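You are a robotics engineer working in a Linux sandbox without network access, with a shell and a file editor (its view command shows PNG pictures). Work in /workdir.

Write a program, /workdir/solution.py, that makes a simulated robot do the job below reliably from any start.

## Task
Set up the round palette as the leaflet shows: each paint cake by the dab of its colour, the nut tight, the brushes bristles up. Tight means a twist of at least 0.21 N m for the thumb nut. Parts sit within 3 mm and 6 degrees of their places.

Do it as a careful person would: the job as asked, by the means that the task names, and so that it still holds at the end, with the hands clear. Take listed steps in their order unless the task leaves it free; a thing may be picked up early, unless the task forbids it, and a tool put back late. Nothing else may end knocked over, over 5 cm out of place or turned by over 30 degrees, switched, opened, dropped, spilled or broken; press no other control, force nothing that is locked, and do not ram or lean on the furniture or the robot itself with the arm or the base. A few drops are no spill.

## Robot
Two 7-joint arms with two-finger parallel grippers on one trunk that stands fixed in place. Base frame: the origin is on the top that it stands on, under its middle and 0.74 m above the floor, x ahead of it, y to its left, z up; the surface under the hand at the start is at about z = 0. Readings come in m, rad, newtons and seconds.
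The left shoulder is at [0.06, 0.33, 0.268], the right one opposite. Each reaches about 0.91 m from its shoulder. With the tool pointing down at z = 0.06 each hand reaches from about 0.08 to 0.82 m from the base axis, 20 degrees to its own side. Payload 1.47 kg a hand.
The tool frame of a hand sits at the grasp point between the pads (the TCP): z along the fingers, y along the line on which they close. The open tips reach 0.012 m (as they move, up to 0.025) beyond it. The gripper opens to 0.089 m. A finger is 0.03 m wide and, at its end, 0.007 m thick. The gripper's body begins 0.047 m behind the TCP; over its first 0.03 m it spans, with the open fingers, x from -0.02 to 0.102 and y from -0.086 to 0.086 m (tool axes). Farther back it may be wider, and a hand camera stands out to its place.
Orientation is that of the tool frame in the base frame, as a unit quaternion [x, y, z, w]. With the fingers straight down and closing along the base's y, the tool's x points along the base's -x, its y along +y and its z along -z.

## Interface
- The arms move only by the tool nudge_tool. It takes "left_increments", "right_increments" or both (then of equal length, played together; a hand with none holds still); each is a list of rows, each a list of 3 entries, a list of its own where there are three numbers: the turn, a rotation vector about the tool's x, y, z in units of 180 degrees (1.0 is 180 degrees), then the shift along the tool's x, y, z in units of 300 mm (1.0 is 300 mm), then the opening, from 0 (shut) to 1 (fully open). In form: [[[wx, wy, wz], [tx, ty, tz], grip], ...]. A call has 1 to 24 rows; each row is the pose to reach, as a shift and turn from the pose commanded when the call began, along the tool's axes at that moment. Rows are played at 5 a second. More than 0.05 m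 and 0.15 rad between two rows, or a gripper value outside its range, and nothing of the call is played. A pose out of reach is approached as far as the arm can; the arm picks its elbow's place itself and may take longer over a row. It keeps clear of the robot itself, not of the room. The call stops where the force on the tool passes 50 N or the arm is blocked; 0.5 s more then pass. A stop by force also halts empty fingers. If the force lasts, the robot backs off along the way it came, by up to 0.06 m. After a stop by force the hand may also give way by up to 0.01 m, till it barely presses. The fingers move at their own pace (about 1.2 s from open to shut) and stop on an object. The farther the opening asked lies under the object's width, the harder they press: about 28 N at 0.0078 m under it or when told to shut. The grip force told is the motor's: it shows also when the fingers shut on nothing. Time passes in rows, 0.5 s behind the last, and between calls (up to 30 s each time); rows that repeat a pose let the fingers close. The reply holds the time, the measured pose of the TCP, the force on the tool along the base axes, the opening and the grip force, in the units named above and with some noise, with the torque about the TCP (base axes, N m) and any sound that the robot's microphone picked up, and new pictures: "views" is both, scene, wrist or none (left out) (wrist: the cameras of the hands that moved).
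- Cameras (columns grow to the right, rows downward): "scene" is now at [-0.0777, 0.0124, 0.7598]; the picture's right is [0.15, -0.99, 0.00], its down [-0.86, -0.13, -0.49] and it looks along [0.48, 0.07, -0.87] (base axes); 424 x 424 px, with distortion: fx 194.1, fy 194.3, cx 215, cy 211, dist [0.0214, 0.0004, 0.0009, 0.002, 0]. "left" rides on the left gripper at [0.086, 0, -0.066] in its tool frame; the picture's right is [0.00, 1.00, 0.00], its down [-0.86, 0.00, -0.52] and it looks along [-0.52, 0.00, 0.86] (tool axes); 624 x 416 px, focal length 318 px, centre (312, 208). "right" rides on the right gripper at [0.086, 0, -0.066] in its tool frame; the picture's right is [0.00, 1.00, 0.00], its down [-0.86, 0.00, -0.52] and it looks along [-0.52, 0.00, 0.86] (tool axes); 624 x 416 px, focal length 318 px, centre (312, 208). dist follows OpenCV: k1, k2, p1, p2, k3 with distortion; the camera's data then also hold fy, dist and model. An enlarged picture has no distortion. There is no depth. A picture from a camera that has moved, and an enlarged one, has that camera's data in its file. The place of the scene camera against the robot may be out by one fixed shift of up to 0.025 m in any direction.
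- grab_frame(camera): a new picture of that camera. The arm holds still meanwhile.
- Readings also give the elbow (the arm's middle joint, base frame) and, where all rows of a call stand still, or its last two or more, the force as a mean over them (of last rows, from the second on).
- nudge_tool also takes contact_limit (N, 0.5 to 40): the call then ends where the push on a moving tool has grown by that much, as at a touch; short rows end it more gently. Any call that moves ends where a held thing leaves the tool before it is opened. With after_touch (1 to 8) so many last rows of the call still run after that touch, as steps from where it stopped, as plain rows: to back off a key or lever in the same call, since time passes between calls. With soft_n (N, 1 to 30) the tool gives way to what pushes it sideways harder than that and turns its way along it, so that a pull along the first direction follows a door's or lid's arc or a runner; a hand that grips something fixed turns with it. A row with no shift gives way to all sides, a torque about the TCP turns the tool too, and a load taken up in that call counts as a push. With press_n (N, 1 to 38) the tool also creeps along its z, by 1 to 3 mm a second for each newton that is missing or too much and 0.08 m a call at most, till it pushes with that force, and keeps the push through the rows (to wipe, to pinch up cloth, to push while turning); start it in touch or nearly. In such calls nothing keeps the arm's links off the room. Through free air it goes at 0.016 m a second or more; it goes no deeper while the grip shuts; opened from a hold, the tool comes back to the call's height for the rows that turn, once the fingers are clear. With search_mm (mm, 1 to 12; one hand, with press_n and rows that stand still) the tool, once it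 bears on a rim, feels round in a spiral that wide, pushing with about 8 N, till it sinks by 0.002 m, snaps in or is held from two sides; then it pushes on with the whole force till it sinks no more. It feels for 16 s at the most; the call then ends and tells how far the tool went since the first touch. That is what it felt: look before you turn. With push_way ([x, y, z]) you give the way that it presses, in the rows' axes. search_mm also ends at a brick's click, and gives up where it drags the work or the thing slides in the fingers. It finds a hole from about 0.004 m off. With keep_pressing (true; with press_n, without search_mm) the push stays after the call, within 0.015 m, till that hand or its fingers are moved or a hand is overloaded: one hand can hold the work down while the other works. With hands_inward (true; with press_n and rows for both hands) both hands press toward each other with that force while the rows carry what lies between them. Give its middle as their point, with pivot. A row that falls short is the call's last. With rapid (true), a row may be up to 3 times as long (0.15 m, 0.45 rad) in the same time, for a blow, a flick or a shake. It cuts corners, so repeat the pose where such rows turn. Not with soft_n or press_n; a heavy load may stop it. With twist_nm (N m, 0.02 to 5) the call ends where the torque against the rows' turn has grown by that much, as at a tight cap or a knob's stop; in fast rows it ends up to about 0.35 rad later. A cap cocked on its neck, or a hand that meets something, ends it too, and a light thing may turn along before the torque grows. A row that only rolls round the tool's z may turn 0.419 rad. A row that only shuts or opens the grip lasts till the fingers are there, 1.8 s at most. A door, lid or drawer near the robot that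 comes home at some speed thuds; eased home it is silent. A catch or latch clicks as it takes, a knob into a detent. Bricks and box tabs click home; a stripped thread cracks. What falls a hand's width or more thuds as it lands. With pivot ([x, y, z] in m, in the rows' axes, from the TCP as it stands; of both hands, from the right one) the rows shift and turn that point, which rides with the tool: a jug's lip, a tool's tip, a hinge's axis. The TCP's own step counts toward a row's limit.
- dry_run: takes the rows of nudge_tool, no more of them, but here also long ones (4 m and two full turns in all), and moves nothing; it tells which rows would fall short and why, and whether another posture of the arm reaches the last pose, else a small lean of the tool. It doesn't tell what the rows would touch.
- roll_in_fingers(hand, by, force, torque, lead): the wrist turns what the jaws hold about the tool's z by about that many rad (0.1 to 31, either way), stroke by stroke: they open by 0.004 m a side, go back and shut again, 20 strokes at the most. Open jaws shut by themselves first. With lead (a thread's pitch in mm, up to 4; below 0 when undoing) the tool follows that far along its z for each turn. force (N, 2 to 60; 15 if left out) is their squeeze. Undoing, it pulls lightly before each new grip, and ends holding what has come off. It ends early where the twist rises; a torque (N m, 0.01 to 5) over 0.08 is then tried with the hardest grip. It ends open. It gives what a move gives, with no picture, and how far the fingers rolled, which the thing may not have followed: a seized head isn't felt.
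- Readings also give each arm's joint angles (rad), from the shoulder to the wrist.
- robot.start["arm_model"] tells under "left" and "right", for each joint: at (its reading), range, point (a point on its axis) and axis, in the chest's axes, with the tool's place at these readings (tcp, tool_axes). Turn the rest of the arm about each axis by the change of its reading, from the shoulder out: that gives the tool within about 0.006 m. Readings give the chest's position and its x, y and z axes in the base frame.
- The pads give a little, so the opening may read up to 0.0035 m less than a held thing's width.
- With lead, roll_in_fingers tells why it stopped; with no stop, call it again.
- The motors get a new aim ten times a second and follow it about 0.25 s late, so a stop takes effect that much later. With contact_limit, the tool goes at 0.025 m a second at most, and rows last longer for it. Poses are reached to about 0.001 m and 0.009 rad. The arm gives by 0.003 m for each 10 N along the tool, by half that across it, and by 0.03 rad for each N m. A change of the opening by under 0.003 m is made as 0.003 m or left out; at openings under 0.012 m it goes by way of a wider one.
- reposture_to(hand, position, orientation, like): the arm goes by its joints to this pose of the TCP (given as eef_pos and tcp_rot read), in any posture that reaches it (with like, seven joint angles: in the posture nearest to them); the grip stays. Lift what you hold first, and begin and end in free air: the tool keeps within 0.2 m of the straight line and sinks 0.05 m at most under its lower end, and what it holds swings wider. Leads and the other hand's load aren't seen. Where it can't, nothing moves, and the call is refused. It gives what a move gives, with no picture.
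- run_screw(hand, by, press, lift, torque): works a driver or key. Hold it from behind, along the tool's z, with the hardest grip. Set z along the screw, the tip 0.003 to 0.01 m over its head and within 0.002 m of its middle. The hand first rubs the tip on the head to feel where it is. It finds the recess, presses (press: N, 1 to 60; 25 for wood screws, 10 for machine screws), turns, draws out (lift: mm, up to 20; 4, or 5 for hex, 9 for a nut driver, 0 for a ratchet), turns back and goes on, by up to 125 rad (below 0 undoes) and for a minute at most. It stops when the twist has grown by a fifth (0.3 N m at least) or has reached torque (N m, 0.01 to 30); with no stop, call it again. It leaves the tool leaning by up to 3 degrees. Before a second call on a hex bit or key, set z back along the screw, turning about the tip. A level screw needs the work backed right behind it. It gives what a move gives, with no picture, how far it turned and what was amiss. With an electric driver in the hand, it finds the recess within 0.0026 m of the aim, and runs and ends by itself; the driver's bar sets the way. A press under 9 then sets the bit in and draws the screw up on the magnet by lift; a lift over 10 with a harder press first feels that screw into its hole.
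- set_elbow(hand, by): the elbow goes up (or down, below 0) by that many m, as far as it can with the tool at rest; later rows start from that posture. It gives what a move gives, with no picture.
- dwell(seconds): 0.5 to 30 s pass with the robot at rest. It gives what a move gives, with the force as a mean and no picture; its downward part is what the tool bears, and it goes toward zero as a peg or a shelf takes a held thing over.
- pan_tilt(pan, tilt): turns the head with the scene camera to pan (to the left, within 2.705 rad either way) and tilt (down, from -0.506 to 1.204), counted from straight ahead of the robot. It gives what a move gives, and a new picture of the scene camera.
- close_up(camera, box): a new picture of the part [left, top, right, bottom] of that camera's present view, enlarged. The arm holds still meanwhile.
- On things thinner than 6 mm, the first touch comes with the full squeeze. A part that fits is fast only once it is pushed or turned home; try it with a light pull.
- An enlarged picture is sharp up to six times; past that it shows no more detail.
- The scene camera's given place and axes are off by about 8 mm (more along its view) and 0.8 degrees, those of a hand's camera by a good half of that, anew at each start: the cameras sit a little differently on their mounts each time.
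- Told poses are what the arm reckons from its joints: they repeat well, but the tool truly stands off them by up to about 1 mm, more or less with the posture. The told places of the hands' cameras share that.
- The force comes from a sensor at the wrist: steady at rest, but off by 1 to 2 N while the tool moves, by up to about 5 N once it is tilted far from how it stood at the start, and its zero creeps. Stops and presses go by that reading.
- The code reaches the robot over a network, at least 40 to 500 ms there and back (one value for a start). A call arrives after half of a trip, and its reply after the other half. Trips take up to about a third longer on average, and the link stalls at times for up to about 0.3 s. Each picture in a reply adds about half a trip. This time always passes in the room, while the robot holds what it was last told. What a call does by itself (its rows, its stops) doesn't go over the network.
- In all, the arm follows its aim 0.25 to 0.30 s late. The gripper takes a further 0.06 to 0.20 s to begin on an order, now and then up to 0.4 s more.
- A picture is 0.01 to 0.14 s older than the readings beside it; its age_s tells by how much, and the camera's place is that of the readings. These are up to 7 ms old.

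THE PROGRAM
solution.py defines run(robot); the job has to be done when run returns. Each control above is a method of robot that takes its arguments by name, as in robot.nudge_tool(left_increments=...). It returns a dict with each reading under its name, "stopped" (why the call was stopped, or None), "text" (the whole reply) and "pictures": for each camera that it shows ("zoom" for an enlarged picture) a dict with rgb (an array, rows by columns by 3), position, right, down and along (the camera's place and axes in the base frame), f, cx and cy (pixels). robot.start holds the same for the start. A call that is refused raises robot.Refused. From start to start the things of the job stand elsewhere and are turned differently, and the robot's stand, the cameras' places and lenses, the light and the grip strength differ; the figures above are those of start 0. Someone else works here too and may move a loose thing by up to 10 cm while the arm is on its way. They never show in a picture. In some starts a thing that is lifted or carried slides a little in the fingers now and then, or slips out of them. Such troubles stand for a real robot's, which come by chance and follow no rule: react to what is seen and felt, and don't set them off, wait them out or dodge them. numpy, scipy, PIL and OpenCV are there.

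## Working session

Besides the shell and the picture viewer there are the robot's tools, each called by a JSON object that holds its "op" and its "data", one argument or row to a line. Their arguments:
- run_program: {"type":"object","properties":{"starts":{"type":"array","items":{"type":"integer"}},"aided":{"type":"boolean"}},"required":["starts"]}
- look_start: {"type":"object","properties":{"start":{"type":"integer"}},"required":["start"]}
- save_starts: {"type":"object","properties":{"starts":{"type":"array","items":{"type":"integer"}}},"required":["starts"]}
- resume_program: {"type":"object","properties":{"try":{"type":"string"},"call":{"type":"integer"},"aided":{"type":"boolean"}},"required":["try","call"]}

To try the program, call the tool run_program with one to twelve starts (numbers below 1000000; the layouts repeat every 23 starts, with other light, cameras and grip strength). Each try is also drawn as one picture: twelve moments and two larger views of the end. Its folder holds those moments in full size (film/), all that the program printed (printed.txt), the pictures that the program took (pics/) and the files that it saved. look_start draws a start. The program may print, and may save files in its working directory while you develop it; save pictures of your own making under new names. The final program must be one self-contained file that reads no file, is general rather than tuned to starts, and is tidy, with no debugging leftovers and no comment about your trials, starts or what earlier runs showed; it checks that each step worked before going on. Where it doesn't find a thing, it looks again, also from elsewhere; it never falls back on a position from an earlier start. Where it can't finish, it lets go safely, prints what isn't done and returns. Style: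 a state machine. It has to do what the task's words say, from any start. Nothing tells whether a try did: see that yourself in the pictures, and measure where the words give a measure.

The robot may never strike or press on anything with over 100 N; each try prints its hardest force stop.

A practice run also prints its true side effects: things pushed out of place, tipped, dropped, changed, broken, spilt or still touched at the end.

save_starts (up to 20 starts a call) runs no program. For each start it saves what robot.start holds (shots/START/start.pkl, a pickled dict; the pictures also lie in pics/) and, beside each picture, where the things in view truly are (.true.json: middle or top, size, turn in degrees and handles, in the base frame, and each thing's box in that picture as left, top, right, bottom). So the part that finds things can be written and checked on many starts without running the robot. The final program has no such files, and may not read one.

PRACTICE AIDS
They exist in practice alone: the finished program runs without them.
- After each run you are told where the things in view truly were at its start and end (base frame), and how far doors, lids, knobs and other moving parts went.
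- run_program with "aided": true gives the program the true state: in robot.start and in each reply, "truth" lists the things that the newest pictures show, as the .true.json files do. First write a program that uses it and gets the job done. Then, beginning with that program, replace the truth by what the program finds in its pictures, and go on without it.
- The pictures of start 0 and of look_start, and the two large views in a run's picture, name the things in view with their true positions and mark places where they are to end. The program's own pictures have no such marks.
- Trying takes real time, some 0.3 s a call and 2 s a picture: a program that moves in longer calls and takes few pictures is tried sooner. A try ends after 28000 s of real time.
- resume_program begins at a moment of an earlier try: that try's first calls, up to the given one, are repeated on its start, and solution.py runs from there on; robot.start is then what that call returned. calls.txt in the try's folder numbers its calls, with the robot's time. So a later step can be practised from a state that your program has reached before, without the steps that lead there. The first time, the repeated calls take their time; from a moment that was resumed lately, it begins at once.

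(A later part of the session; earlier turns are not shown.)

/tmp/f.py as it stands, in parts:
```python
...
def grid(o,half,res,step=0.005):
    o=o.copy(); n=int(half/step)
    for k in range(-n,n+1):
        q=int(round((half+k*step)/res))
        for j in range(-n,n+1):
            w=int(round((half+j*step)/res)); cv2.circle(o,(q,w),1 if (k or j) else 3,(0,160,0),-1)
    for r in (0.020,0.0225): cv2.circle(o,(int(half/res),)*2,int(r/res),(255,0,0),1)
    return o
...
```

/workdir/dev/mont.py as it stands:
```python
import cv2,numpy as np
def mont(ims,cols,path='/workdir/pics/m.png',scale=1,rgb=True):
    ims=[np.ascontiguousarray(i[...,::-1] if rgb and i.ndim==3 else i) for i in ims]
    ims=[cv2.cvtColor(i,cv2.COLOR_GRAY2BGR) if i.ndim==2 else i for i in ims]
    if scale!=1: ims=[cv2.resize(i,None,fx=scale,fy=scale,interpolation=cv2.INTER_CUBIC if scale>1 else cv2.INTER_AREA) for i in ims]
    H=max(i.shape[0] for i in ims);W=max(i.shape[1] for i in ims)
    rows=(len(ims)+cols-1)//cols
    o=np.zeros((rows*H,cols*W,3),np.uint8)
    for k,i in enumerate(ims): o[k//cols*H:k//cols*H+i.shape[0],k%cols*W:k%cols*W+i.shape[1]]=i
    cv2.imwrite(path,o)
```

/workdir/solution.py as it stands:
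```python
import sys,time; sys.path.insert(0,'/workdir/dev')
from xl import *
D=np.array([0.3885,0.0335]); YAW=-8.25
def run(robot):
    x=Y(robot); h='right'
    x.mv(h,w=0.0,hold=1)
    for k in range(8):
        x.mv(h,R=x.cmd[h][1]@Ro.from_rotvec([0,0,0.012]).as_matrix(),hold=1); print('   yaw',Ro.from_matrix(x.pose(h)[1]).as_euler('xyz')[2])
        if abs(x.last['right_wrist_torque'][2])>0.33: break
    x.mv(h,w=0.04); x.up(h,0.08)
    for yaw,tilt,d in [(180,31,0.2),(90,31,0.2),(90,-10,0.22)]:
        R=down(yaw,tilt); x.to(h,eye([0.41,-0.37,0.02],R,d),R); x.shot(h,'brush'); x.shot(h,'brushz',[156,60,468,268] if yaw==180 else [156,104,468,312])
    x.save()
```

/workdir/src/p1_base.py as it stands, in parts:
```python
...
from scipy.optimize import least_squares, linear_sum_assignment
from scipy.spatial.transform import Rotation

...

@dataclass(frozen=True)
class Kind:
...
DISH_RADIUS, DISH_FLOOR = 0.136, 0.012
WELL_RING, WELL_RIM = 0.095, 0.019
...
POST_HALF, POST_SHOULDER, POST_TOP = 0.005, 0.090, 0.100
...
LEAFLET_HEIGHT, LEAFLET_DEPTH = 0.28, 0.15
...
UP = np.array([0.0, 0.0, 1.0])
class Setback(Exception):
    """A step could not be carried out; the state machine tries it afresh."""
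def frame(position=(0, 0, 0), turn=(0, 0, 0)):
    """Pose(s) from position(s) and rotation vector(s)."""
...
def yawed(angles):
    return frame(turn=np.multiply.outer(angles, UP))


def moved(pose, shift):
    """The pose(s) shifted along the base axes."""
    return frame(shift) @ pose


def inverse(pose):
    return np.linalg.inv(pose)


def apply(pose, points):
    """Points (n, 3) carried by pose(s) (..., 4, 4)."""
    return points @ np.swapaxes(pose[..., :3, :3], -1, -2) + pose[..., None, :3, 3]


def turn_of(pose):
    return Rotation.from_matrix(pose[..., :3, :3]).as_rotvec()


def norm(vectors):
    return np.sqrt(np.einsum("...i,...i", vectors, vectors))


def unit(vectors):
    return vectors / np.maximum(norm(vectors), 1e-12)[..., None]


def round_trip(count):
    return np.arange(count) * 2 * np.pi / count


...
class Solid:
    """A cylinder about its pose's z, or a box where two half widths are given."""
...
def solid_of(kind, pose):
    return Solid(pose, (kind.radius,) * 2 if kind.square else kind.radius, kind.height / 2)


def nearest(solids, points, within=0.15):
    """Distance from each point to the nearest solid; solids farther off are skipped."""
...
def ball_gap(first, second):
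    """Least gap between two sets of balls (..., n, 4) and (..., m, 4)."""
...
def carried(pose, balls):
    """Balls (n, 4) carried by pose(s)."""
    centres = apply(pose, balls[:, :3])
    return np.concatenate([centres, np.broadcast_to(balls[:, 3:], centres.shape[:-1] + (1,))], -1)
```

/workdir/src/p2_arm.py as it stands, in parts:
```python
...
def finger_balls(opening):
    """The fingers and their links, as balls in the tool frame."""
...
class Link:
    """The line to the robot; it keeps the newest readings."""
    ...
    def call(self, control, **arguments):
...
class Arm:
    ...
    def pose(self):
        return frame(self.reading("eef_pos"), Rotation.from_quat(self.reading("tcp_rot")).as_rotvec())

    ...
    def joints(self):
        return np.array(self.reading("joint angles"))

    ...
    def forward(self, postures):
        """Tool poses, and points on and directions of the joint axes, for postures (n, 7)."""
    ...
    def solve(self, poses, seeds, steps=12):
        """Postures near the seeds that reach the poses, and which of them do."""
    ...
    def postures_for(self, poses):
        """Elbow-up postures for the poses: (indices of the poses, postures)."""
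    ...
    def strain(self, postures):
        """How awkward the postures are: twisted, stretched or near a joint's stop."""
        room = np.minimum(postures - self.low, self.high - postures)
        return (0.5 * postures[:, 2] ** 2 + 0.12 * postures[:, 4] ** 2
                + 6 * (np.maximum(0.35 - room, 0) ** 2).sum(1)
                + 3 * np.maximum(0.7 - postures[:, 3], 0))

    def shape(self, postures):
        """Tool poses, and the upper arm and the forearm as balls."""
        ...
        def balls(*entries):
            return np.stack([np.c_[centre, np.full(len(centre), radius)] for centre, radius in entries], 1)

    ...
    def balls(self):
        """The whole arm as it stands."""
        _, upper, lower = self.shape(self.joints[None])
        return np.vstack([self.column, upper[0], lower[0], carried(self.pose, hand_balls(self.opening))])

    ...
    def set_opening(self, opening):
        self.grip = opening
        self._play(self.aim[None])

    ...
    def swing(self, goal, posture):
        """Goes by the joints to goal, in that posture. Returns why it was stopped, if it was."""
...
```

View /workdir/pics/m.png

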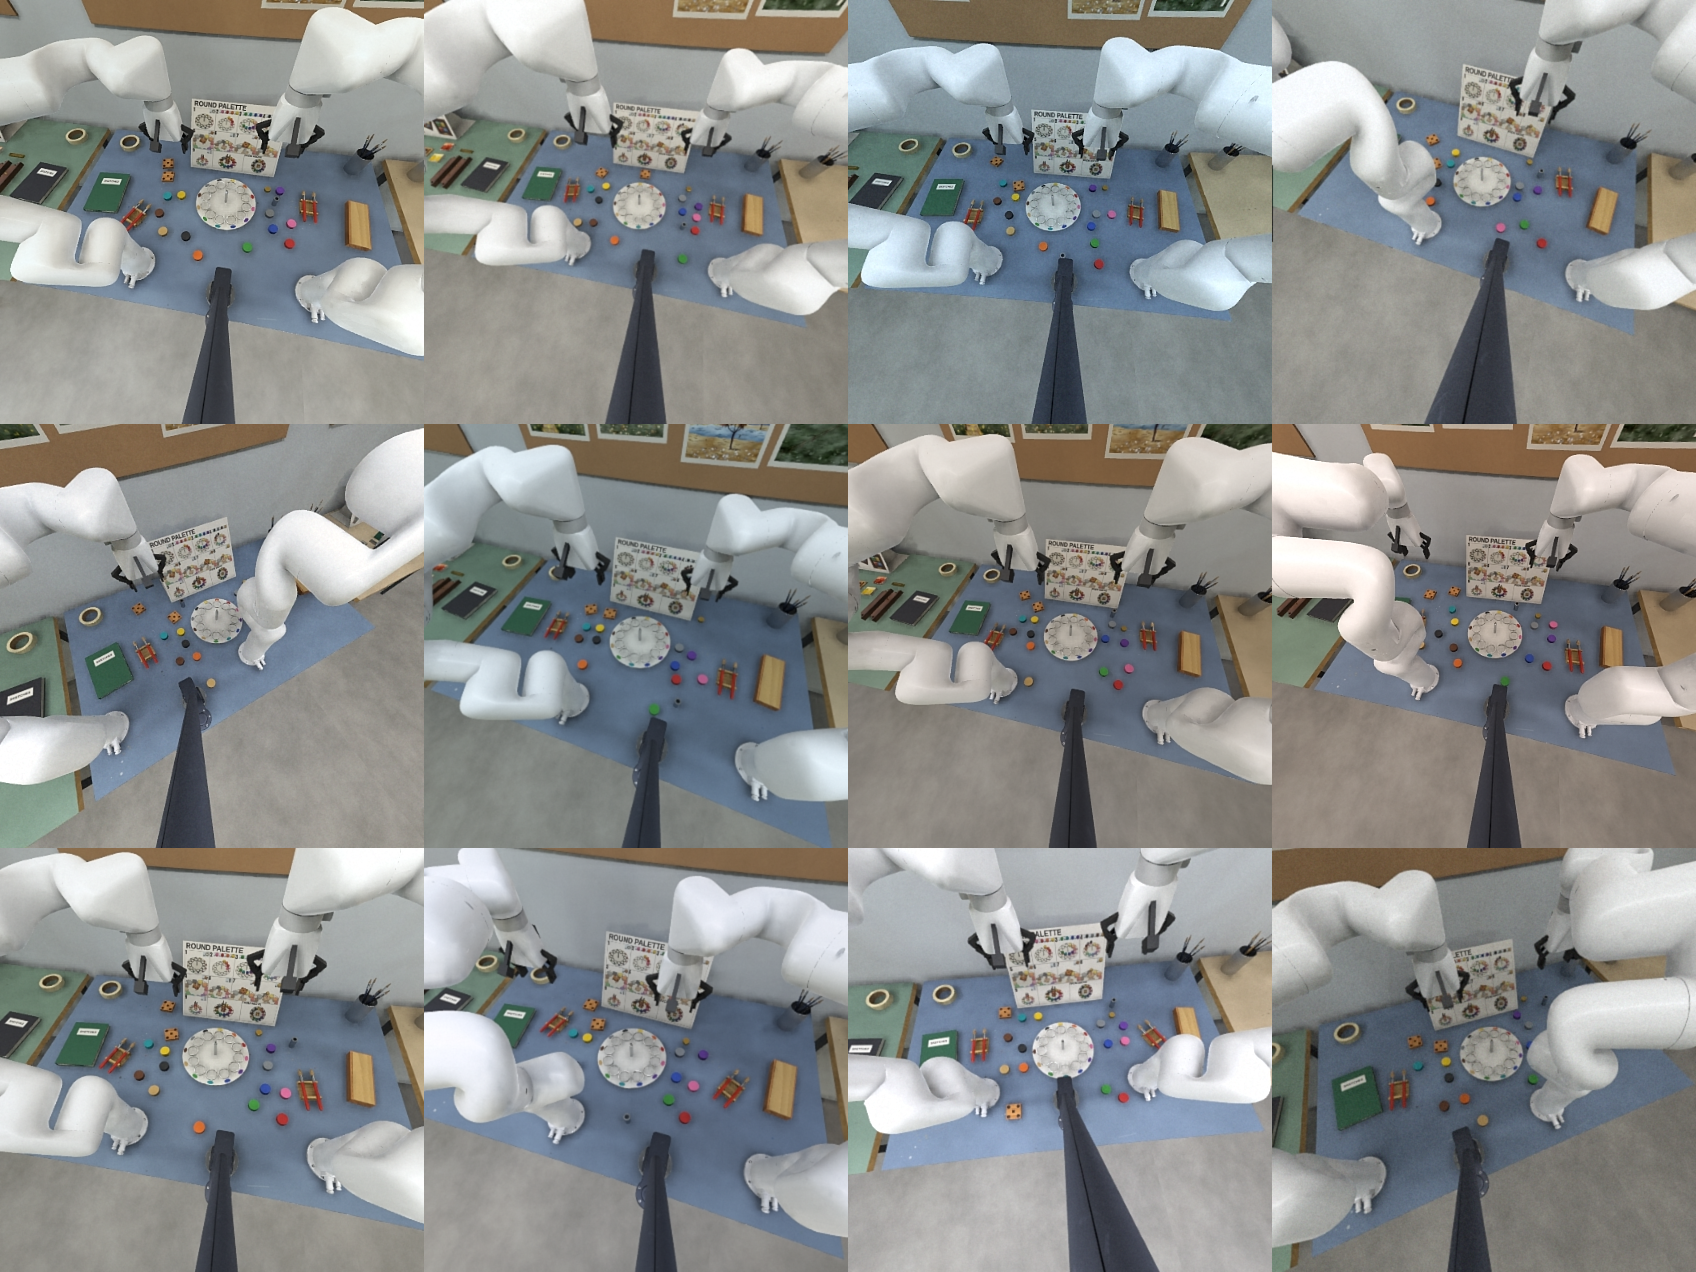

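```bash
cd /workdir; cat > /tmp/a.py <<'E'
import json,glob,numpy as np
for s in range(12):
    T={}
    for f in glob.glob(f'shots/{s}/pics/*.true.json'):
        for t in json.load(open(f))['things']:
            T[(t['name'],tuple(t['centre']))]=t
    d=[t for t in T.values() if 'dish' in t['name']][0]
    print(s,d['centre'],d['yaw'],len(T),sorted(set(n for n,_ in T if 'cake' not in n)))
E
python /tmp/a.py; tail -40 runs/010_start0/printed.txt | cut -c1-260; ls runs/010_start0
```

```text
0 [0.388, 0.033, 0.05] -98.0 16 ['brush plate', 'palette dish', 'spacer sleeve']
1 [0.32, 0.084, 0.05] -82.0 16 ['brush plate', 'palette dish', 'spacer sleeve']
2 [0.35, 0.08, 0.05] -90.0 16 ['brush plate', 'palette dish', 'spacer sleeve']
3 [0.344, 0.176, 0.05] -89.0 16 ['brush plate', 'palette dish', 'spacer sleeve']
4 [0.3, -0.27, 0.05] -90.0 16 ['brush plate', 'palette dish', 'spacer sleeve']
5 [0.389, 0.166, 0.05] -88.0 16 ['brush plate', 'class brush', 'palette dish', 'spacer sleeve']
6 [0.35, 0.08, 0.05] -90.0 16 ['brush plate', 'palette dish', 'spacer sleeve']
7 [0.343, 0.067, 0.05] -91.0 16 ['brush plate', 'palette dish', 'spacer sleeve']
8 [0.386, 0.079, 0.05] -90.0 16 ['brush plate', 'palette dish', 'spacer sleeve']
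9 [0.35, 0.18, 0.05] -90.0 16 ['brush plate', 'class brush', 'palette dish', 'spacer sleeve']
10 [0.224, -0.01, 0.05] -90.0 16 ['brush plate', 'palette dish', 'spacer sleeve']
11 [0.35, -0.22, 0.05] -90.0 16 ['brush plate', 'class brush', 'palette dish', 'spacer sleeve']
 r t 319.5 at [0.3879 0.0333 0.119 ] err [0. 0. 0.] F [0.2, -0.6, -0.4] T [0.08, 0.02, -0.14] w 0.0274 27.7  []
 r t 320.6 at [0.3879 0.0333 0.119 ] err [0. 0. 0.] F [0.0, -1.0, -0.1] T [0.05, 0.0, 0.31] w 0.0278 27.7  []
   yaw 0.38656460790693603
 r t 321.7 at [0.3879 0.0333 0.119 ] err [0. 0. 0.] F [0.5, -0.8, -0.4] T [0.12, 0.11, 0.21] w 0.0278 27.8  []
   yaw 0.3763626622728269
 r t 322.7 at [0.3879 0.0333 0.119 ] err [0. 0. 0.] F [0.6, -0.8, -0.6] T [0.12, 0.03, 0.24] w 0.0278 27.8  []
   yaw 0.3641941003141471
 r t 323.8 at [0.3879 0.0333 0.119 ] err [0. 0. 0.] F [0.4, -0.8, -0.4] T [0.1, 0.07, 0.21] w 0.0278 28.4  []
   yaw 0.3559621743709507
 r t 324.9 at [0.3879 0.0333 0.119 ] err [0. 0. 0.] F [0.3, -0.7, -0.3] T [0.04, 0.0, 0.34] w 0.0278 27.6  []
   yaw 0.34379391543684124
 r t 326.1 at [0.3879 0.0333 0.119 ] err [0. 0. 0.] F [-0.1, -0.8, -0.4] T [0.11, -0.01, -0.01] w 0.0403 0.1  []
 r t 327.4 at [0.3871 0.0331 0.199 ] err [-0.8 -0.2  0. ] F [-0.2, -0.8, -0.5] T [0.11, -0.02, -0.02] w 0.0403 0.1  []
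REFUSED it found no way there; nothing moved
repo right dt 3.6 dq 1.75 [ 0.2791 -0.1043  0.      2.5336 -0.6381  0.9813  2.2844] e 0.0000 [0.202, -0.105, 0.072, 2.536, -0.63, 0.976, 2.279] [-0.4    -0.8673 -0.0357] 0.0047 None fk [-0.1601 -0.6369 -0.4781]
repo right dt 2.7 dq 1.18 [-0.3309 -0.1854  0.      2.5196  0.2154  0.8761  1.0959] e 0.0000 [-0.314, -0.185, -0.017, 2.52, 0.215, 0.871, 1.096] [ 0.3    -0.0408 -0.2447] 0.0045 None fk [ 0.7613 -0.1035  0.3403]
calls.txt
film
film.png
log.pkl
pics
printed.txt
solution.py
```

```bash
cd /workdir; cat > /tmp/a.py <<'E'
import sys; sys.path.insert(0,'dev')
from mont import mont
import cv2,pickle
ims=[]
for r in ('007','008','010'):
    L=pickle.load(open(f'runs/{r}_start0/log.pkl','rb'))
    print(r,[p['name'] for p in L])
    ims+= [p['rgb'] for p in L]
mont(ims[:24],4,scale=0.7)
E
python /tmp/a.py
```

```text
007 ['look', 'pre', 'held', 'heldz', 'high', 'mid', 'low', 'done', 'plook', 'pheld', 'phover', 'pon', 'pdown', 'pdone']
008 ['pdone', 'slook', 'shover', 'pdone', 'nlook', 'nhover', 'non', 'rolled', 'rolled']
010 ['brush', 'brushz', 'brush', 'brushz', 'brush', 'brushz']
```

View /workdir/pics/m.png

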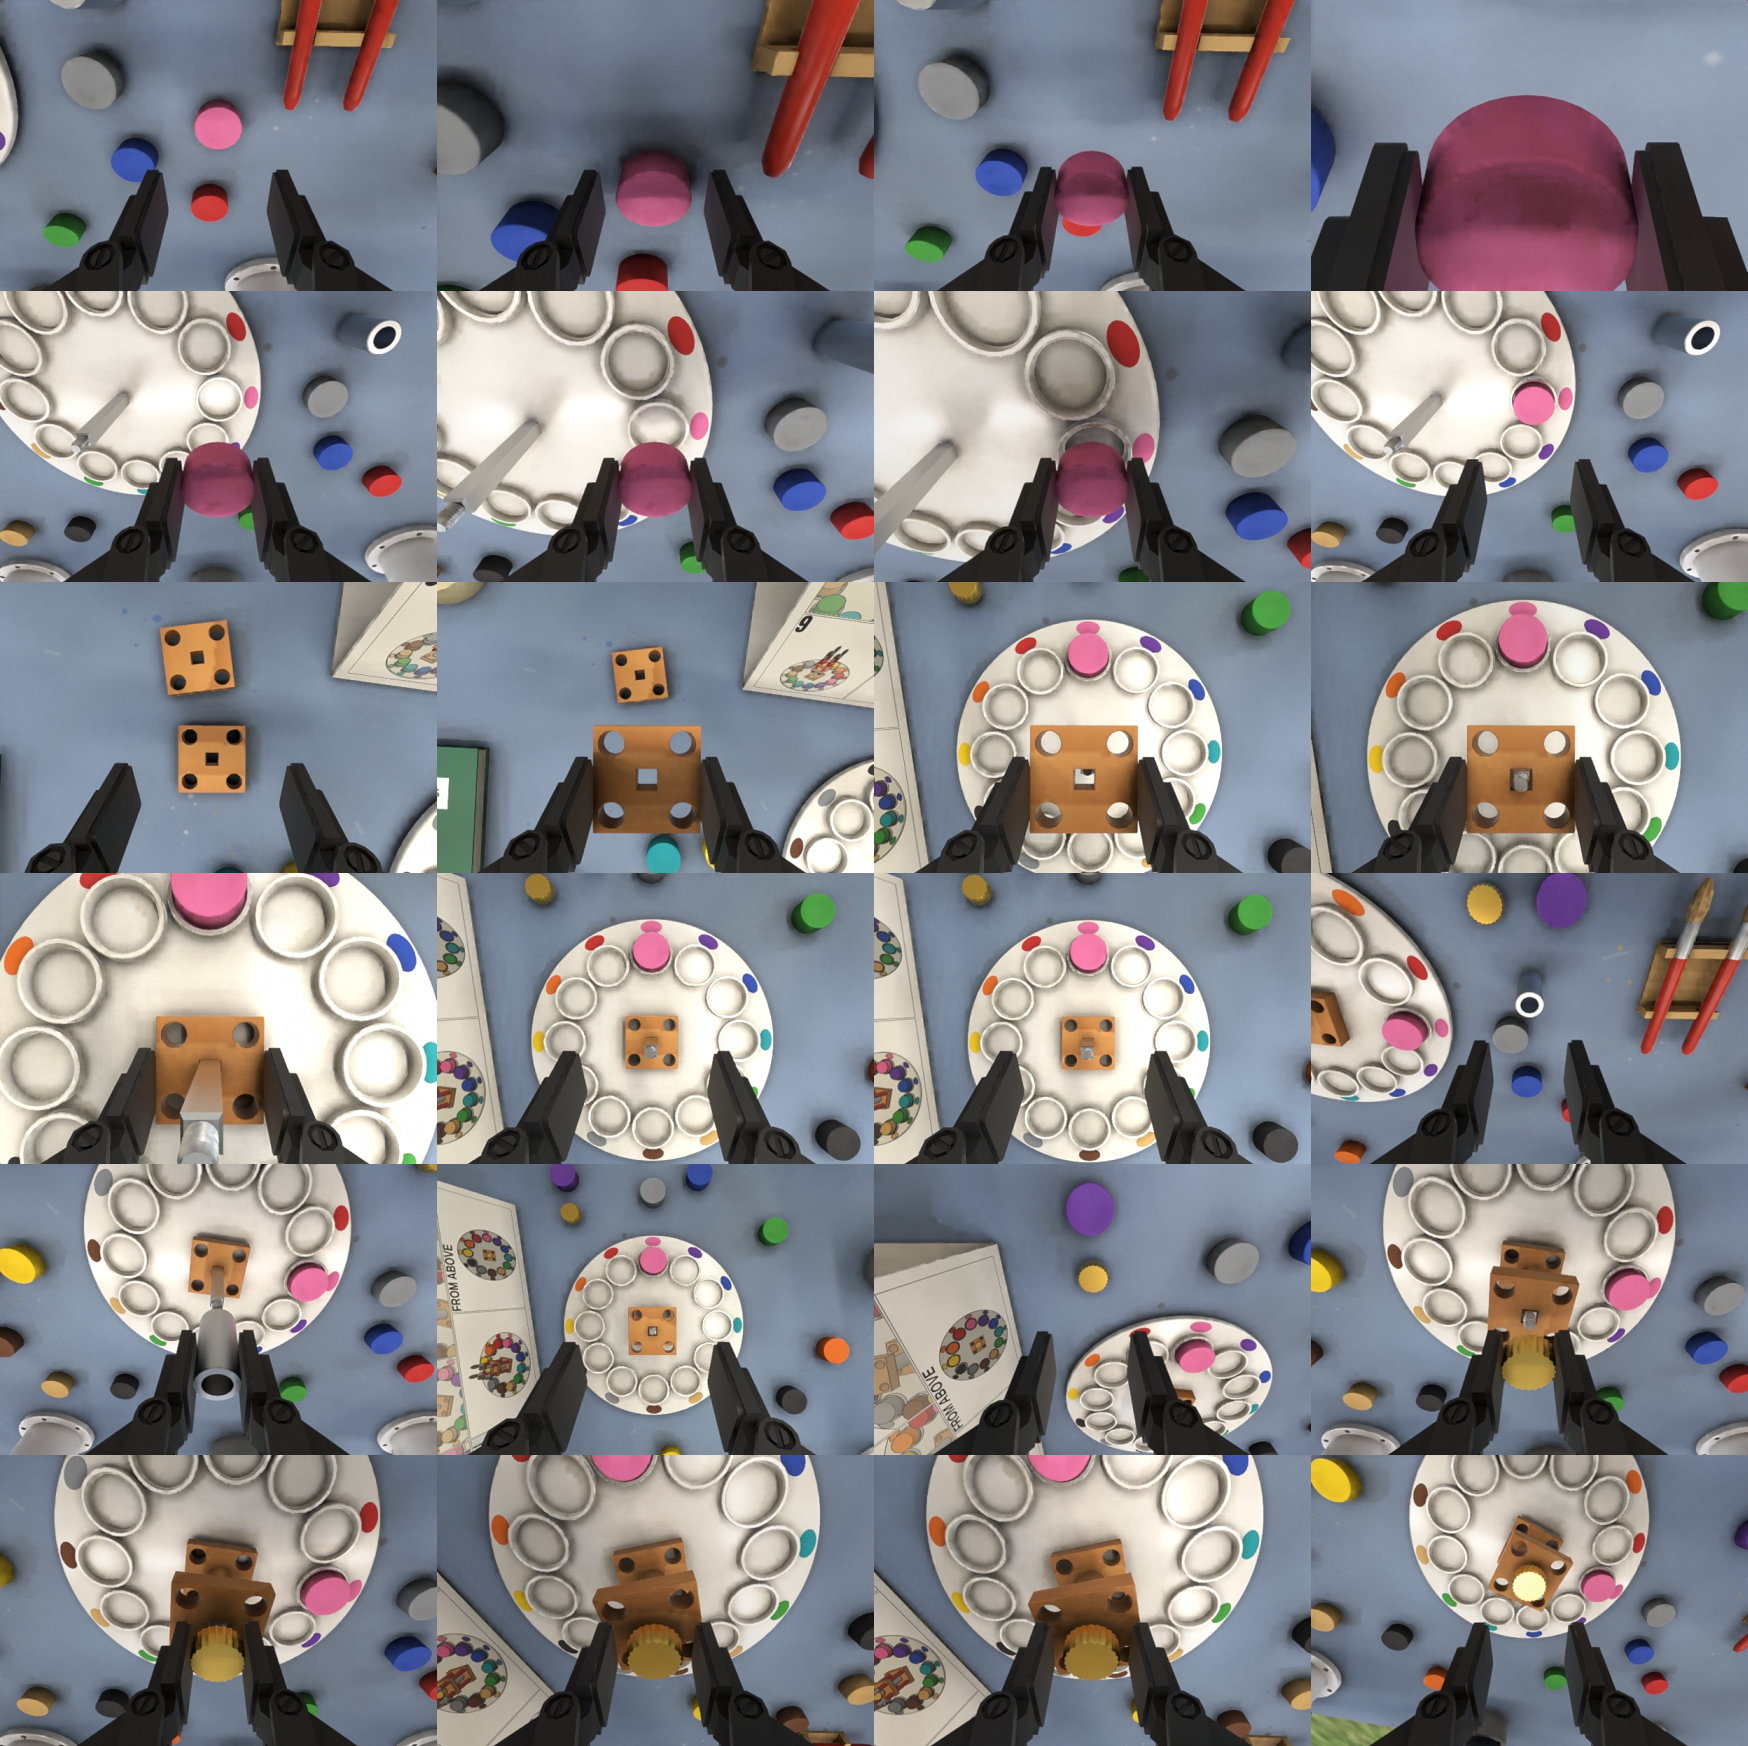

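```bash
cd /workdir; cat > src/p3_room.py <<'E'
# ---------------------------------------------------------------------------------------------
# The room and the ways through it
# ---------------------------------------------------------------------------------------------

TRAVEL_MARGIN = 0.03
UNSURVEYED = (Solid(frame((0.4, 0, 0)), (1.2, 1.5), LEAFLET_HEIGHT - 0.02),
              Solid(frame((1.14, 0, 0)), (0.5, 1.5), 1.5))


class Room:
    """What the arms have to keep clear of, and how they get about."""

    def __init__(self, arms):
        self.arms = arms
        self.fixtures = list(UNSURVEYED)
        self.dish = None
        self.parts = []

    def other(self, arm):
        return next(other for other in self.arms if other is not arm)

    def solids(self, without=None):
        """Everything that stands on the table."""
        held = [arm.load for arm in self.arms]
        solids = [solid_of(part.kind, part.pose) for part in self.parts
                  if part.pose is not None and part is not without and part not in held]
        if self.dish is not None:
            solids += [Solid(self.dish, DISH_RADIUS, DISH_FLOOR),
                       Solid(self.dish, WELL_RING + 0.023, WELL_RIM),
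                       Solid(self.dish, POST_HALF * 1.3, POST_TOP)]
        return solids + self.fixtures

    def clearance(self, balls, without=None):
        """Least gap between each set of balls (..., n, 4) and the table with all on it."""
        gaps = np.minimum(nearest(self.solids(without), balls[..., :3]), balls[..., 2])
        return (gaps - balls[..., 3]).min(-1)

    def freedom(self, arm, postures, burden):
        """For each posture: the least gap to the room, and that to the robot itself."""
        tools, upper, lower = arm.shape(postures)
        hand = carried(tools, burden)
        outer = np.concatenate([hand, lower], 1)
        whole = np.concatenate([outer, upper], 1)
        return (self.clearance(np.concatenate([outer, upper[:, 4:]], 1)),
                np.minimum.reduce([ball_gap(whole, np.vstack([MAST, self.other(arm).balls()])),
                                   ball_gap(outer, arm.column), ball_gap(outer, upper[:, :4]),
                                   ball_gap(hand, upper)]))

    def stances(self, arm, poses, burden, margin):
        """The ways to put the tool at the poses: (indices of the poses, postures, costs)."""
        roomy = np.flatnonzero(self.clearance(carried(poses, burden)) > margin)
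        if not len(roomy):
            return roomy, np.zeros((0, 7)), np.zeros(0)
        index, postures = arm.postures_for(poses[roomy])
        if not len(index):
            return index, postures, np.zeros(0)
        gap, own_gap = self.freedom(arm, postures, burden)
        costs = arm.strain(postures) + 40 * np.maximum(0.04 - own_gap, 0)
        good = (gap > margin) & (own_gap > 0.008)
        return roomy[index[good]], postures[good], costs[good]

    def route(self, arm, goal):
        """Postures that lead from where the arm stands to goal, clear of everything."""
        burden = arm.burden()
        ends = np.stack([arm.joints, goal])
        gap, own_gap = self.freedom(arm, ends, burden)
        margin = min(TRAVEL_MARGIN, gap.min() - 0.003)
        own_margin = min(0.02, own_gap.min() - 0.003)

        def is_clear(postures):
            gaps, own_gaps = self.freedom(arm, postures, burden)
            return (gaps > margin) & (own_gaps > own_margin)

        def is_open(start, end):
            way = np.linspace(start, end, 3 + int(np.abs(end - start)[:6].sum() / 0.06 + abs(end - start)[6] / 0.2))
            places = arm.forward(way)[0][:, :3, 3]
            stray = norm(places - np.linspace(places[0], places[-1], len(way))).max()
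            sag = min(places[0, 2], places[-1, 2]) - places[:, 2].min()
            return stray < 0.15 and sag < 0.035 and is_clear(way).all()

        if is_open(*ends):
            return ends[1:]
        line = np.linspace(*ends, 5)
        tools = arm.forward(line)[0]
        outward = unit((tools[:, :3, 3] - arm.shoulder) * [1, 1, 0])
        detours = np.concatenate([moved(tools, rise * UP + push * outward)
                                  for rise in (0, 0.05, 0.11, 0.2, 0.3) for push in (0, 0.1, -0.1)])
        vias, reached = arm.solve(detours, np.tile(line, (len(detours) // len(line), 1)))
        nodes = np.vstack([ends, vias[reached & is_clear(vias)]])
        steps = nodes[:, None] - nodes
        lengths = 0.8 + np.abs(steps).max(-1) + 0.5 * norm(steps)
        checked = set()
        for _ in range(150):
            distances, before = dijkstra(lengths, indices=0, return_predecessors=True)
            if np.isinf(distances[1]):
                break
            path = [1]
            while path[0] != 0:
                path.insert(0, before[path[0]])
            for leg in zip(path, path[1:]):
                if leg not in checked and not is_open(*nodes[list(leg)]):
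                    lengths[leg] = np.inf
                    break
                checked.add(leg)
            else:
                return nodes[path[1:]]
        raise Setback(f"the {arm.side} arm has no clear way")

    def travel(self, arm, pose, posture):
        """Takes the tool to pose, with the arm in that posture."""
        route = self.route(arm, posture)
        for goal, via in zip([*arm.forward(route)[0][:-1], pose], route):
            stopped = arm.swing(goal, via)
            if stopped:
                raise Setback(f"the {arm.side} arm was stopped on its way: {stopped}")

    def travel_to_any(self, arm, poses, costs, margin=TRAVEL_MARGIN):
        """Takes the tool to the handiest of the poses, and returns its index."""
        index, postures, strains = self.stances(arm, poses, arm.burden(), margin)
        totals = costs[index] + strains + 0.4 * np.abs(postures - arm.joints).max(1, initial=0)
        tried = []
        for choice in np.argsort(totals):
            if index[choice] in tried:
                continue
            try:
                self.travel(arm, poses[index[choice]], postures[choice])
                return index[choice]
            except Setback:
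                tried.append(index[choice])
                if len(tried) > 3:
                    break
        raise Setback(f"the {arm.side} arm cannot get to where it is wanted")

    def park(self, arm):
        """Takes the arm up and aside, out of the way of the other one."""
        spot = arm.shoulder * [1, 1, 0] + (0.17, 0.33 * arm.outward, 0.37)
        if norm(arm.pose[:3, 3] - spot) > 0.02:
            self.travel_to_any(arm, moved(yawed(round_trip(6)) @ FINGERS_DOWN, spot), np.zeros(6))

E
sed -i 's/^from scipy.spatial.transform import Rotation/from scipy.sparse.csgraph import dijkstra\nfrom scipy.spatial.transform import Rotation/' src/p1_base.py
cat > dev/fake.py <<'E'
# kinematic stand-in for the robot, for planning tests
import numpy as np,pickle,json,glob
from scipy.spatial.transform import Rotation as Ro
class Refused(Exception): pass
class Fake:
    Refused=Refused
    def __init__(s,n):
        s.start=pickle.load(open(f'/workdir/shots/{n}/start.pkl','rb')); s.t=0; s.n=0
    def reposture_to(s,hand,position,orientation,like):
        q0=np.array(s.start[hand+'_joint angles']); s.t+=1.1+abs(np.array(like)-q0).max()/0.95; s.n+=1
        r={hand+'_eef_pos':position,hand+'_tcp_rot':orientation,hand+'_joint angles':like,'stopped':None}
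        s.start={**s.start,**r}
        return r
def truth(s):
    T={}
    for f in glob.glob(f'/workdir/shots/{s}/pics/*.true.json'):
        for t in json.load(open(f))['things']: T[(t['name'],tuple(t['centre']))]=t
    return list(T.values())
E
cat > dev/build.sh <<'E'
#!/bin/bash
# concatenates the parts (and optional extra files) into solution.py
cd /workdir; cat src/p*.py "$@" > solution.py
E
chmod +x dev/build.sh
```

```text
(no output)
```

```bash
cd /workdir; cat > src/p4_view.py <<'E'
# ---------------------------------------------------------------------------------------------
# Pictures
# ---------------------------------------------------------------------------------------------

LOOKING_DOWN = 0.5435       # pitch of the tool at which its camera looks straight down


def shadowed(eye, points, balls):
    """Whether a ball lies between the eye and each of the points."""
    ways = points - eye
    lengths = norm(ways)[..., None]
    offsets = balls[:, :3] - eye
    along = ways @ offsets.T / lengths
    near = np.clip(along, 0, lengths)
    return (norm(offsets) ** 2 - near * (2 * along - near) < balls[:, 3] ** 2).any(-1)


def hidden_by(solids, eye, points):
    """Whether a solid lies between the eye and each of the points."""
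    ways = unit(eye - points)
    reach = norm(eye - points)
    gone = np.full(len(points), 0.002)
    hidden = np.zeros(len(points), bool)
    solids = [solid for solid in solids
              if shadowed(eye, points, np.array([[*solid.pose[:3, 3], solid.reach]])).any()]
    for _ in range(14):
        gap = nearest(solids, points + ways * gone[:, None], 0.1)
        hidden |= (gap < 0.0002) & (gone < reach)
        gone += np.maximum(gap, 0.002)
    return hidden


class View:
    """A picture of a hand's camera."""

    def __init__(self, arm, picture, blockers):
        self.arm, self.tool = arm, arm.pose
        axes = np.c_[picture["right"], picture["down"], picture["along"]]
        self.told = frame(picture["position"], Rotation.from_matrix(axes).as_rotvec())
        self.focal, self.centre = picture["f"], np.array([picture["cx"], picture["cy"]]) - 0.5
        self.rgb = picture["rgb"]
        self.size = np.array(self.rgb.shape[1::-1])
        self.blockers = blockers

    @property
    def pose(self):
        return self.told @ frame(*self.arm.camera_error.reshape(2, 3))

    @property
    def eye(self):
        return self.pose[:3, 3]

    def pixels(self, points, pose=None):
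        pose = self.pose if pose is None else pose
        local = (points - pose[:3, 3]) @ pose[:3, :3]
        return local[..., :2] / np.maximum(local[..., 2:], 1e-3) * self.focal + self.centre

    def on_level(self, pixels, level):
        """The points at that height which the pixels show."""
        flat = (np.asarray(pixels, float) - self.centre) / self.focal
        rays = np.concatenate([flat, np.ones_like(flat[..., :1])], -1) @ self.pose[:3, :3].T
        return self.eye + rays * (level - self.eye[2]) / np.minimum(rays[..., 2:], -1e-3)

    def shows(self, points):
        """Whether the points lie in the picture, with no part of the robot before them."""
        pixels = self.pixels(points)
        inside = ((pixels > 3) & (pixels < self.size - 4)).all(-1)
        return inside & ~shadowed(self.eye, points, self.blockers)


class Eyes:
    """Takes the hand cameras to where they see what is asked for."""

    def __init__(self, link, room):
        self.link, self.room = link, room

    def snap(self, arm):
        picture = self.link.call("grab_frame", camera=arm.side)["pictures"][arm.side]
        fingers = carried(arm.pose, finger_balls(arm.opening)) + [0, 0, 0, 0.0015]
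        body = [arm.column, arm.shape(arm.joints[None])[1][0], self.room.other(arm).balls(), MAST]
        return View(arm, picture, np.vstack([fingers, *body]))

    def look_at(self, arm, target, distance, pitch=LOOKING_DOWN, earlier=(), without=None):
        """A view of target from about that distance and pitch, unlike the earlier views."""
        yaws, pitches, scales = (grid.ravel() for grid in np.meshgrid(
            round_trip(10), np.array([-0.15, 0.15, LOOKING_DOWN, 0.9]), np.array([1, 1.35])))
        poses = yawed(yaws) @ FINGERS_DOWN @ frame(turn=np.outer(pitches, [0, 1, 0]))
        sights = apply(poses @ CAMERA_MOUNT, np.array([[0, -0.15 * distance, distance]]))[:, 0]
        eyes = (poses @ CAMERA_MOUNT)[:, :3, 3]
        poses = moved(poses, target - eyes - (sights - eyes) * scales[:, None])
        eyes = (poses @ CAMERA_MOUNT)[:, :3, 3]
        costs = 1.5 * np.abs(pitches - pitch) + 2 * (scales - 1)
        for view in earlier:
            costs += 2 * np.maximum(1 - norm(turn_of(inverse(view.tool) @ poses)) / 1.6, 0)
        blockers = np.vstack([arm.column, self.room.other(arm).balls(), MAST]) + [0, 0, 0, 0.015]
        sightlines = target + np.linspace(0.15, 1, 30)[:, None, None] * (eyes - target)
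        solids = [solid for solid in self.room.solids(without) if solid not in UNSURVEYED]
        costs += 3 * shadowed(target, eyes, blockers) + 3 * (nearest(solids, sightlines).min(0) < 0.008)
        self.room.travel_to_any(arm, poses, costs)
        return self.snap(arm)

E
sed -i 's/^@dataclass$/@dataclass(eq=False)/' src/p1_base.py
cat > dev/collect.py <<'E'

def run(robot):
    import pickle,time
    link=Link(robot); arms=[Arm(link,s) for s in('left','right')]; room=Room(arms); eyes=Eyes(link,room)
    log=[]
    def keep(v,name):
        log.append(dict(name=name,side=v.arm.side,tool=v.tool,told=v.told,focal=v.focal,centre=v.centre,rgb=v.rgb,blockers=v.blockers,truth=link.readings.get('truth')))
        print(name,v.arm.side,link.readings['time_s'],np.round(v.eye,3),np.round(v.arm.joints,2),'cpu %.1f'%time.process_time())
    dish=[t for t in robot.start['truth'] if 'dish' in t['name']][0]
    for arm in arms: arm.set_opening(0.012)
    order=sorted(arms,key=lambda a:a.outward*a.pose[1,3],reverse=True)
    room.park(order[0])
    for arm in order[::-1]:
        vs=[]
        for k,p in enumerate((LOOKING_DOWN,0.1,0.9)):
            try:
                vs.append(eyes.look_at(arm,np.array([*dish['centre'][:2],0.012]),0.42,p,vs)); keep(vs[-1],'dish')
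            except Setback as e: print('SETBACK',e)
        for x,y in ((0.55,0.1),(0.12,0.1),(0.3,0.38),(0.55,0.5),(0.2,0.68)):
            try: keep(eyes.look_at(arm,np.array([x,y*arm.outward,0]),0.48),'survey')
            except Setback as e: print('SETBACK',x,y,e)
        room.park(arm)
    pickle.dump(log,open('log.pkl','wb'))
E
dev/build.sh dev/collect.py
cat > /tmp/a.py <<'E'
import sys; sys.path[:0]=['/workdir','/workdir/dev']
import os; os.chdir('/tmp')
import solution as S, fake, numpy as np
from scipy.spatial.transform import Rotation as Ro
class F(fake.Fake):
    def nudge_tool(s,**k): return {'stopped':None}
    def grab_frame(s,camera):
        T=S.frame(s.start[camera+'_eef_pos'],Ro.from_quat(s.start[camera+'_tcp_rot']).as_rotvec())@S.CAMERA_MOUNT
        return {'time_s':round(s.t,1),'pictures':{camera:dict(position=T[:3,3],right=T[:3,0],down=T[:3,1],along=T[:3,2],f=317.6,cx=312,cy=208,rgb=np.zeros((416,624,3),np.uint8))}}
for n in map(int,sys.argv[1:]):
    r=F(n); r.start['truth']=fake.truth(n); S.run(r); print(n,r.t,r.n)
E
python /tmp/a.py 0 4
```

```text
dish right 4.7 [ 0.407 -0.027  0.432] [ 0.32 -0.18  0.04  2.03  0.57  1.31 -1.68] cpu 0.9
dish right 6.5 [0.285 0.033 0.424] [ 0.82  0.06  0.01  1.61  0.11  1.57 -2.33] cpu 1.0
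dish right 10.1 [ 0.337 -0.004  0.432] [ 0.43 -0.78  0.43  2.55  0.27  0.8   0.07] cpu 1.2
survey right 11.7 [ 0.492 -0.142  0.48 ] [ 0.34 -0.55 -0.01  2.32  0.19  0.86 -0.39] cpu 1.3
survey right 14.1 [ 0.178 -0.142  0.48 ] [ 1.17 -0.86 -0.51  2.28  0.16  1.72 -1.66] cpu 1.5
survey right 16.2 [ 0.322 -0.448  0.48 ] [ 0.19 -0.25 -0.8   1.8   0.17  1.94 -2.41] cpu 1.6
survey right 18.3 [ 0.492 -0.542  0.48 ] [-0.72 -0.17 -0.06  1.9   0.54  1.35 -1.51] cpu 1.7Traceback (most recent call last):
  File "/tmp/a.py", line 11, in <module>
    r=F(n); r.start['truth']=fake.truth(n); S.run(r); print(n,r.t,r.n)
                                            ~~~~~^^^
  File "/workdir/solution.py", line 690, in run
    try: keep(eyes.look_at(arm,np.array([x,y*arm.outward,0]),0.48),'survey')
              ~~~~~~~~~~~~^^^^^^^^^^^^^^^^^^^^^^^^^^^^^^^^^^^^^^^^
  File "/workdir/solution.py", line 668, in look_at
    self.room.travel_to_any(arm, poses, costs)
    ~~~~~~~~~~~~~~~~~~~~~~~^^^^^^^^^^^^^^^^^^^
  File "/workdir/solution.py", line 549, in travel_to_any
    index, postures, strains = self.stances(arm, poses, arm.burden(), margin)
                               ~~~~~~~~~~~~^^^^^^^^^^^^^^^^^^^^^^^^^^^^^^^^^^
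  File "/workdir/solution.py", line 484, in stances
    index, postures = arm.postures_for(poses[roomy])
                      ~~~~~~~~~~~~~~~~^^^^^^^^^^^^^^
  File "/workdir/solution.py", line 338, in postures_for
    postures, reached = self.solve(poses[index], np.clip(seeds, self.low + 0.1, self.high - 0.1), 25)
                        ~~~~~~~~~~^^^^^^^^^^^^^^^^^^^^^^^^^^^^^^^^^^^^^^^^^^^^^^^^^^^^^^^^^^^^^^^^^^^
  File "/workdir/solution.py", line 313, in solve
    0.3 * turn_of(poses @ np.swapaxes(tools, 1, 2) * np.pad(np.ones((3, 3)), (0, 1)))]
          ~~~~~~~^^^^^^^^^^^^^^^^^^^^^^^^^^^^^^^^^^^^^^^^^^^^^^^^^^^^^^^^^^^^^^^^^^^^
  File "/workdir/solution.py", line 97, in turn_of
    return Rotation.from_matrix(pose[..., :3, :3]).as_rotvec()
           ~~~~~~~~~~~~~~~~~~~~^^^^^^^^^^^^^^^^^^^
  File "scipy/spatial/transform/_rotation.pyx", line 1143, in scipy.spatial.transform._rotation.Rotation.from_matrix
ValueError: Non-positive determinant (left-handed or null coordinate frame) in rotation matrix 321: [[-0.88070001  0.08569897  0.47295776]
 [ 0.30706612  0.64301463  0.47414939]
 [ 0.30345419  0.44869851  0.32475411]].
```

```bash
cd /workdir; python - <<'E'
p='src/p2_arm.py'; s=open(p).read()
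s=s.replace("0.3 * turn_of(poses @ np.swapaxes(tools, 1, 2) * np.pad(np.ones((3, 3)), (0, 1)))]","0.3 * turn_of(poses[:, :3, :3] @ np.swapaxes(tools[:, :3, :3], 1, 2))]")
open(p,'w').write(s)
E
dev/build.sh dev/collect.py; python /tmp/a.py 0 4 10;  python /tmp/a.py 1 2 3 5 6 7 8 9 11 | grep -v '^dish\|^survey'
```

```text
dish right 4.9 [ 0.407 -0.027  0.432] [ 0.33 -0.18  0.04  2.03  0.57  1.31 -1.67] cpu 0.8
dish right 6.7 [0.285 0.033 0.424] [ 0.82  0.06  0.    1.61  0.11  1.57 -2.33] cpu 1.0
dish right 10.3 [ 0.337 -0.004  0.432] [ 0.45 -0.78  0.42  2.55  0.26  0.79  0.08] cpu 1.1
survey right 11.9 [ 0.492 -0.142  0.48 ] [ 0.34 -0.55 -0.01  2.32  0.19  0.86 -0.39] cpu 1.2
survey right 14.4 [ 0.178 -0.142  0.48 ] [ 1.15 -0.85 -0.5   2.28  0.17  1.72 -1.67] cpu 1.4
survey right 16.6 [ 0.322 -0.448  0.48 ] [ 0.13 -0.24 -0.76  1.8   0.18  1.94 -2.43] cpu 1.5
survey right 18.6 [ 0.528 -0.568  0.48 ] [-0.74  0.39 -0.06  1.15  0.52  1.84 -1.97] cpu 1.6
survey right 20.4 [ 0.178 -0.748  0.48 ] [-1.46  0.5  -0.02  0.94  0.26  2.2  -2.64] cpu 1.7
dish left 24.5 [0.369 0.093 0.432] [ 0.22 -0.73  0.1   2.51  0.57  1.09 -1.15] cpu 1.8
dish left 27.0 [0.285 0.033 0.424] [ 0.74 -0.1  -0.02  1.79  0.1   1.56 -2.42] cpu 1.9
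dish left 32.7 [ 0.337 -0.004  0.432] [ 1.18 -0.08  0.07  1.89 -0.51  1.51  1.95] cpu 2.1
survey left 34.2 [0.492 0.058 0.48 ] [ 0.91 -0.01 -0.03  1.72 -0.55  1.42  1.59] cpu 2.1
survey left 36.1 [0.238 0.1   0.471] [ 1.26 -0.77  0.02  2.22 -0.13  1.65  1.26] cpu 2.3
survey left 37.9 [0.278 0.312 0.48 ] [ 0.72 -0.79  0.08  2.31 -0.44  1.84  1.95] cpu 2.4
survey left 39.6 [0.528 0.432 0.48 ] [ 0.16 -0.2  -0.04  1.93 -0.56  1.33  1.49] cpu 2.5
survey left 41.4 [0.222 0.612 0.48 ] [-0.51 -0.8  -0.02  2.38 -0.55  1.45  1.4 ] cpu 2.6
0 43.044810420298795 19
dish left 3.4 [ 0.351 -0.233  0.432] [ 0.82  0.61  0.01  0.99  0.54  1.6  -1.68] cpu 2.8
dish left 6.2 [ 0.332 -0.368  0.424] [ 1.21  0.73 -0.05  0.7   0.04  1.56 -0.08] cpu 2.9
dish left 9.0 [ 0.478 -0.141  0.375] [ 0.94  0.61 -0.01  0.93  0.15  1.6   1.57] cpu 3.0
survey left 10.8 [0.528 0.032 0.48 ] [ 0.86  0.67 -0.02  0.72 -0.5   2.    1.95] cpu 3.1
survey left 13.4 [0.156 0.212 0.471] [ 1.28 -0.78  0.02  2.18 -0.08  1.86  2.53] cpu 3.3
survey left 15.1 [0.278 0.312 0.48 ] [ 0.8  -0.78  0.04  2.31 -0.47  1.87  2.  ] cpu 3.4
survey left 16.9 [0.528 0.432 0.48 ] [ 0.16 -0.2  -0.04  1.93 -0.56  1.33  1.49] cpu 3.5
survey left 18.7 [0.222 0.612 0.48 ] [-0.51 -0.79 -0.02  2.38 -0.55  1.45  1.4 ] cpu 3.6
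dish right 22.7 [ 0.319 -0.21   0.432] [-0.13 -0.26  0.76  1.95 -0.15  1.81  2.46] cpu 3.8
dish right 25.7 [ 0.403 -0.27   0.424] [ 0.87 -0.91 -0.36  2.39 -0.37  1.51  0.63] cpu 3.9
dish right 29.9 [ 0.319 -0.33   0.432] [-0.41 -0.42 -0.06  2.18  0.36  1.77 -2.34] cpu 4.0
survey right 32.1 [ 0.528 -0.168  0.48 ] [-0.02 -0.21  0.05  1.95  0.55  1.24 -1.37] cpu 4.1
survey right 33.9 [ 0.178 -0.142  0.48 ] [ 0.43 -0.69 -0.08  2.25  0.42  1.87 -2.07] cpu 4.3
survey right 35.6 [ 0.278 -0.448  0.48 ] [-0.17 -0.66 -0.6   2.14  0.16  1.76 -1.87] cpu 4.4
survey right 37.3 [ 0.492 -0.542  0.48 ] [-0.72 -0.17 -0.06  1.9   0.54  1.35 -1.51] cpu 4.5
survey right 39.4 [ 0.142 -0.722  0.48 ] [-1.64  0.08 -0.06  1.54  0.41  1.89 -2.28] cpu 4.6
4 41.049704455930595 19
dish left 4.5 [ 0.287 -0.01   0.432] [ 0.7   0.17 -0.    1.56  0.35  1.83 -2.42] cpu 4.8
dish left 7.9 [ 0.256 -0.108  0.424] [ 0.95 -0.38  0.14  2.11  0.08  1.25 -0.19] cpu 4.9
dish left 12.0 [ 0.205 -0.07   0.432] [ 1.41  0.36  0.01  1.29 -0.26  1.98  2.63] cpu 5.1
survey left 13.8 [0.528 0.032 0.48 ] [ 0.85  0.67  0.02  0.72 -0.52  2.01  1.96] cpu 5.1
survey left 16.5 [0.156 0.212 0.471] [ 1.28 -0.78  0.02  2.18 -0.08  1.86  2.53] cpu 5.3
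survey left 18.1 [0.278 0.312 0.48 ] [ 0.8  -0.78  0.04  2.31 -0.46  1.87  2.  ] cpu 5.5
survey left 19.9 [0.528 0.432 0.48 ] [ 0.16 -0.2  -0.04  1.93 -0.56  1.33  1.49] cpu 5.5
survey left 21.7 [0.222 0.612 0.48 ] [-0.5  -0.8  -0.02  2.38 -0.55  1.45  1.4 ] cpu 5.7
dish right 25.4 [ 0.243 -0.07   0.432] [ 0.39 -0.78  0.03  2.5   0.57  1.4  -1.56] cpu 5.8
dish right 27.6 [ 0.141 -0.07   0.424] [ 1.15 -0.37 -0.05  2.05  0.05  1.59 -2.67] cpu 5.9
dish right 29.3 [ 0.287 -0.01   0.432] [ 0.67  0.12 -0.01  1.62  0.34  1.83 -2.46] cpu 6.0
survey right 31.5 [ 0.528 -0.168  0.48 ] [-0.02 -0.21  0.05  1.96  0.55  1.25 -1.37] cpu 6.1
survey right 33.3 [ 0.178 -0.142  0.48 ] [ 0.43 -0.69 -0.08  2.25  0.42  1.87 -2.07] cpu 6.3
survey right 35.1 [ 0.278 -0.448  0.48 ] [-0.17 -0.66 -0.6   2.13  0.16  1.76 -1.87] cpu 6.4
survey right 36.7 [ 0.492 -0.542  0.48 ] [-0.72 -0.17 -0.06  1.9   0.54  1.35 -1.51] cpu 6.5
survey right 38.8 [ 0.142 -0.722  0.48 ] [-1.64  0.08 -0.06  1.54  0.41  1.89 -2.28] cpu 6.6
10 40.48630436980019 19
1 41.3489563904406 19
2 38.99192658255547 19
3 41.69801262983341 19
5 39.89692459345732 19
6 38.823906754949604 19
7 41.25719216514588 20
8 42.8079778768556 19
9 42.153109031070905 19
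11 43.72408757771147 19
```

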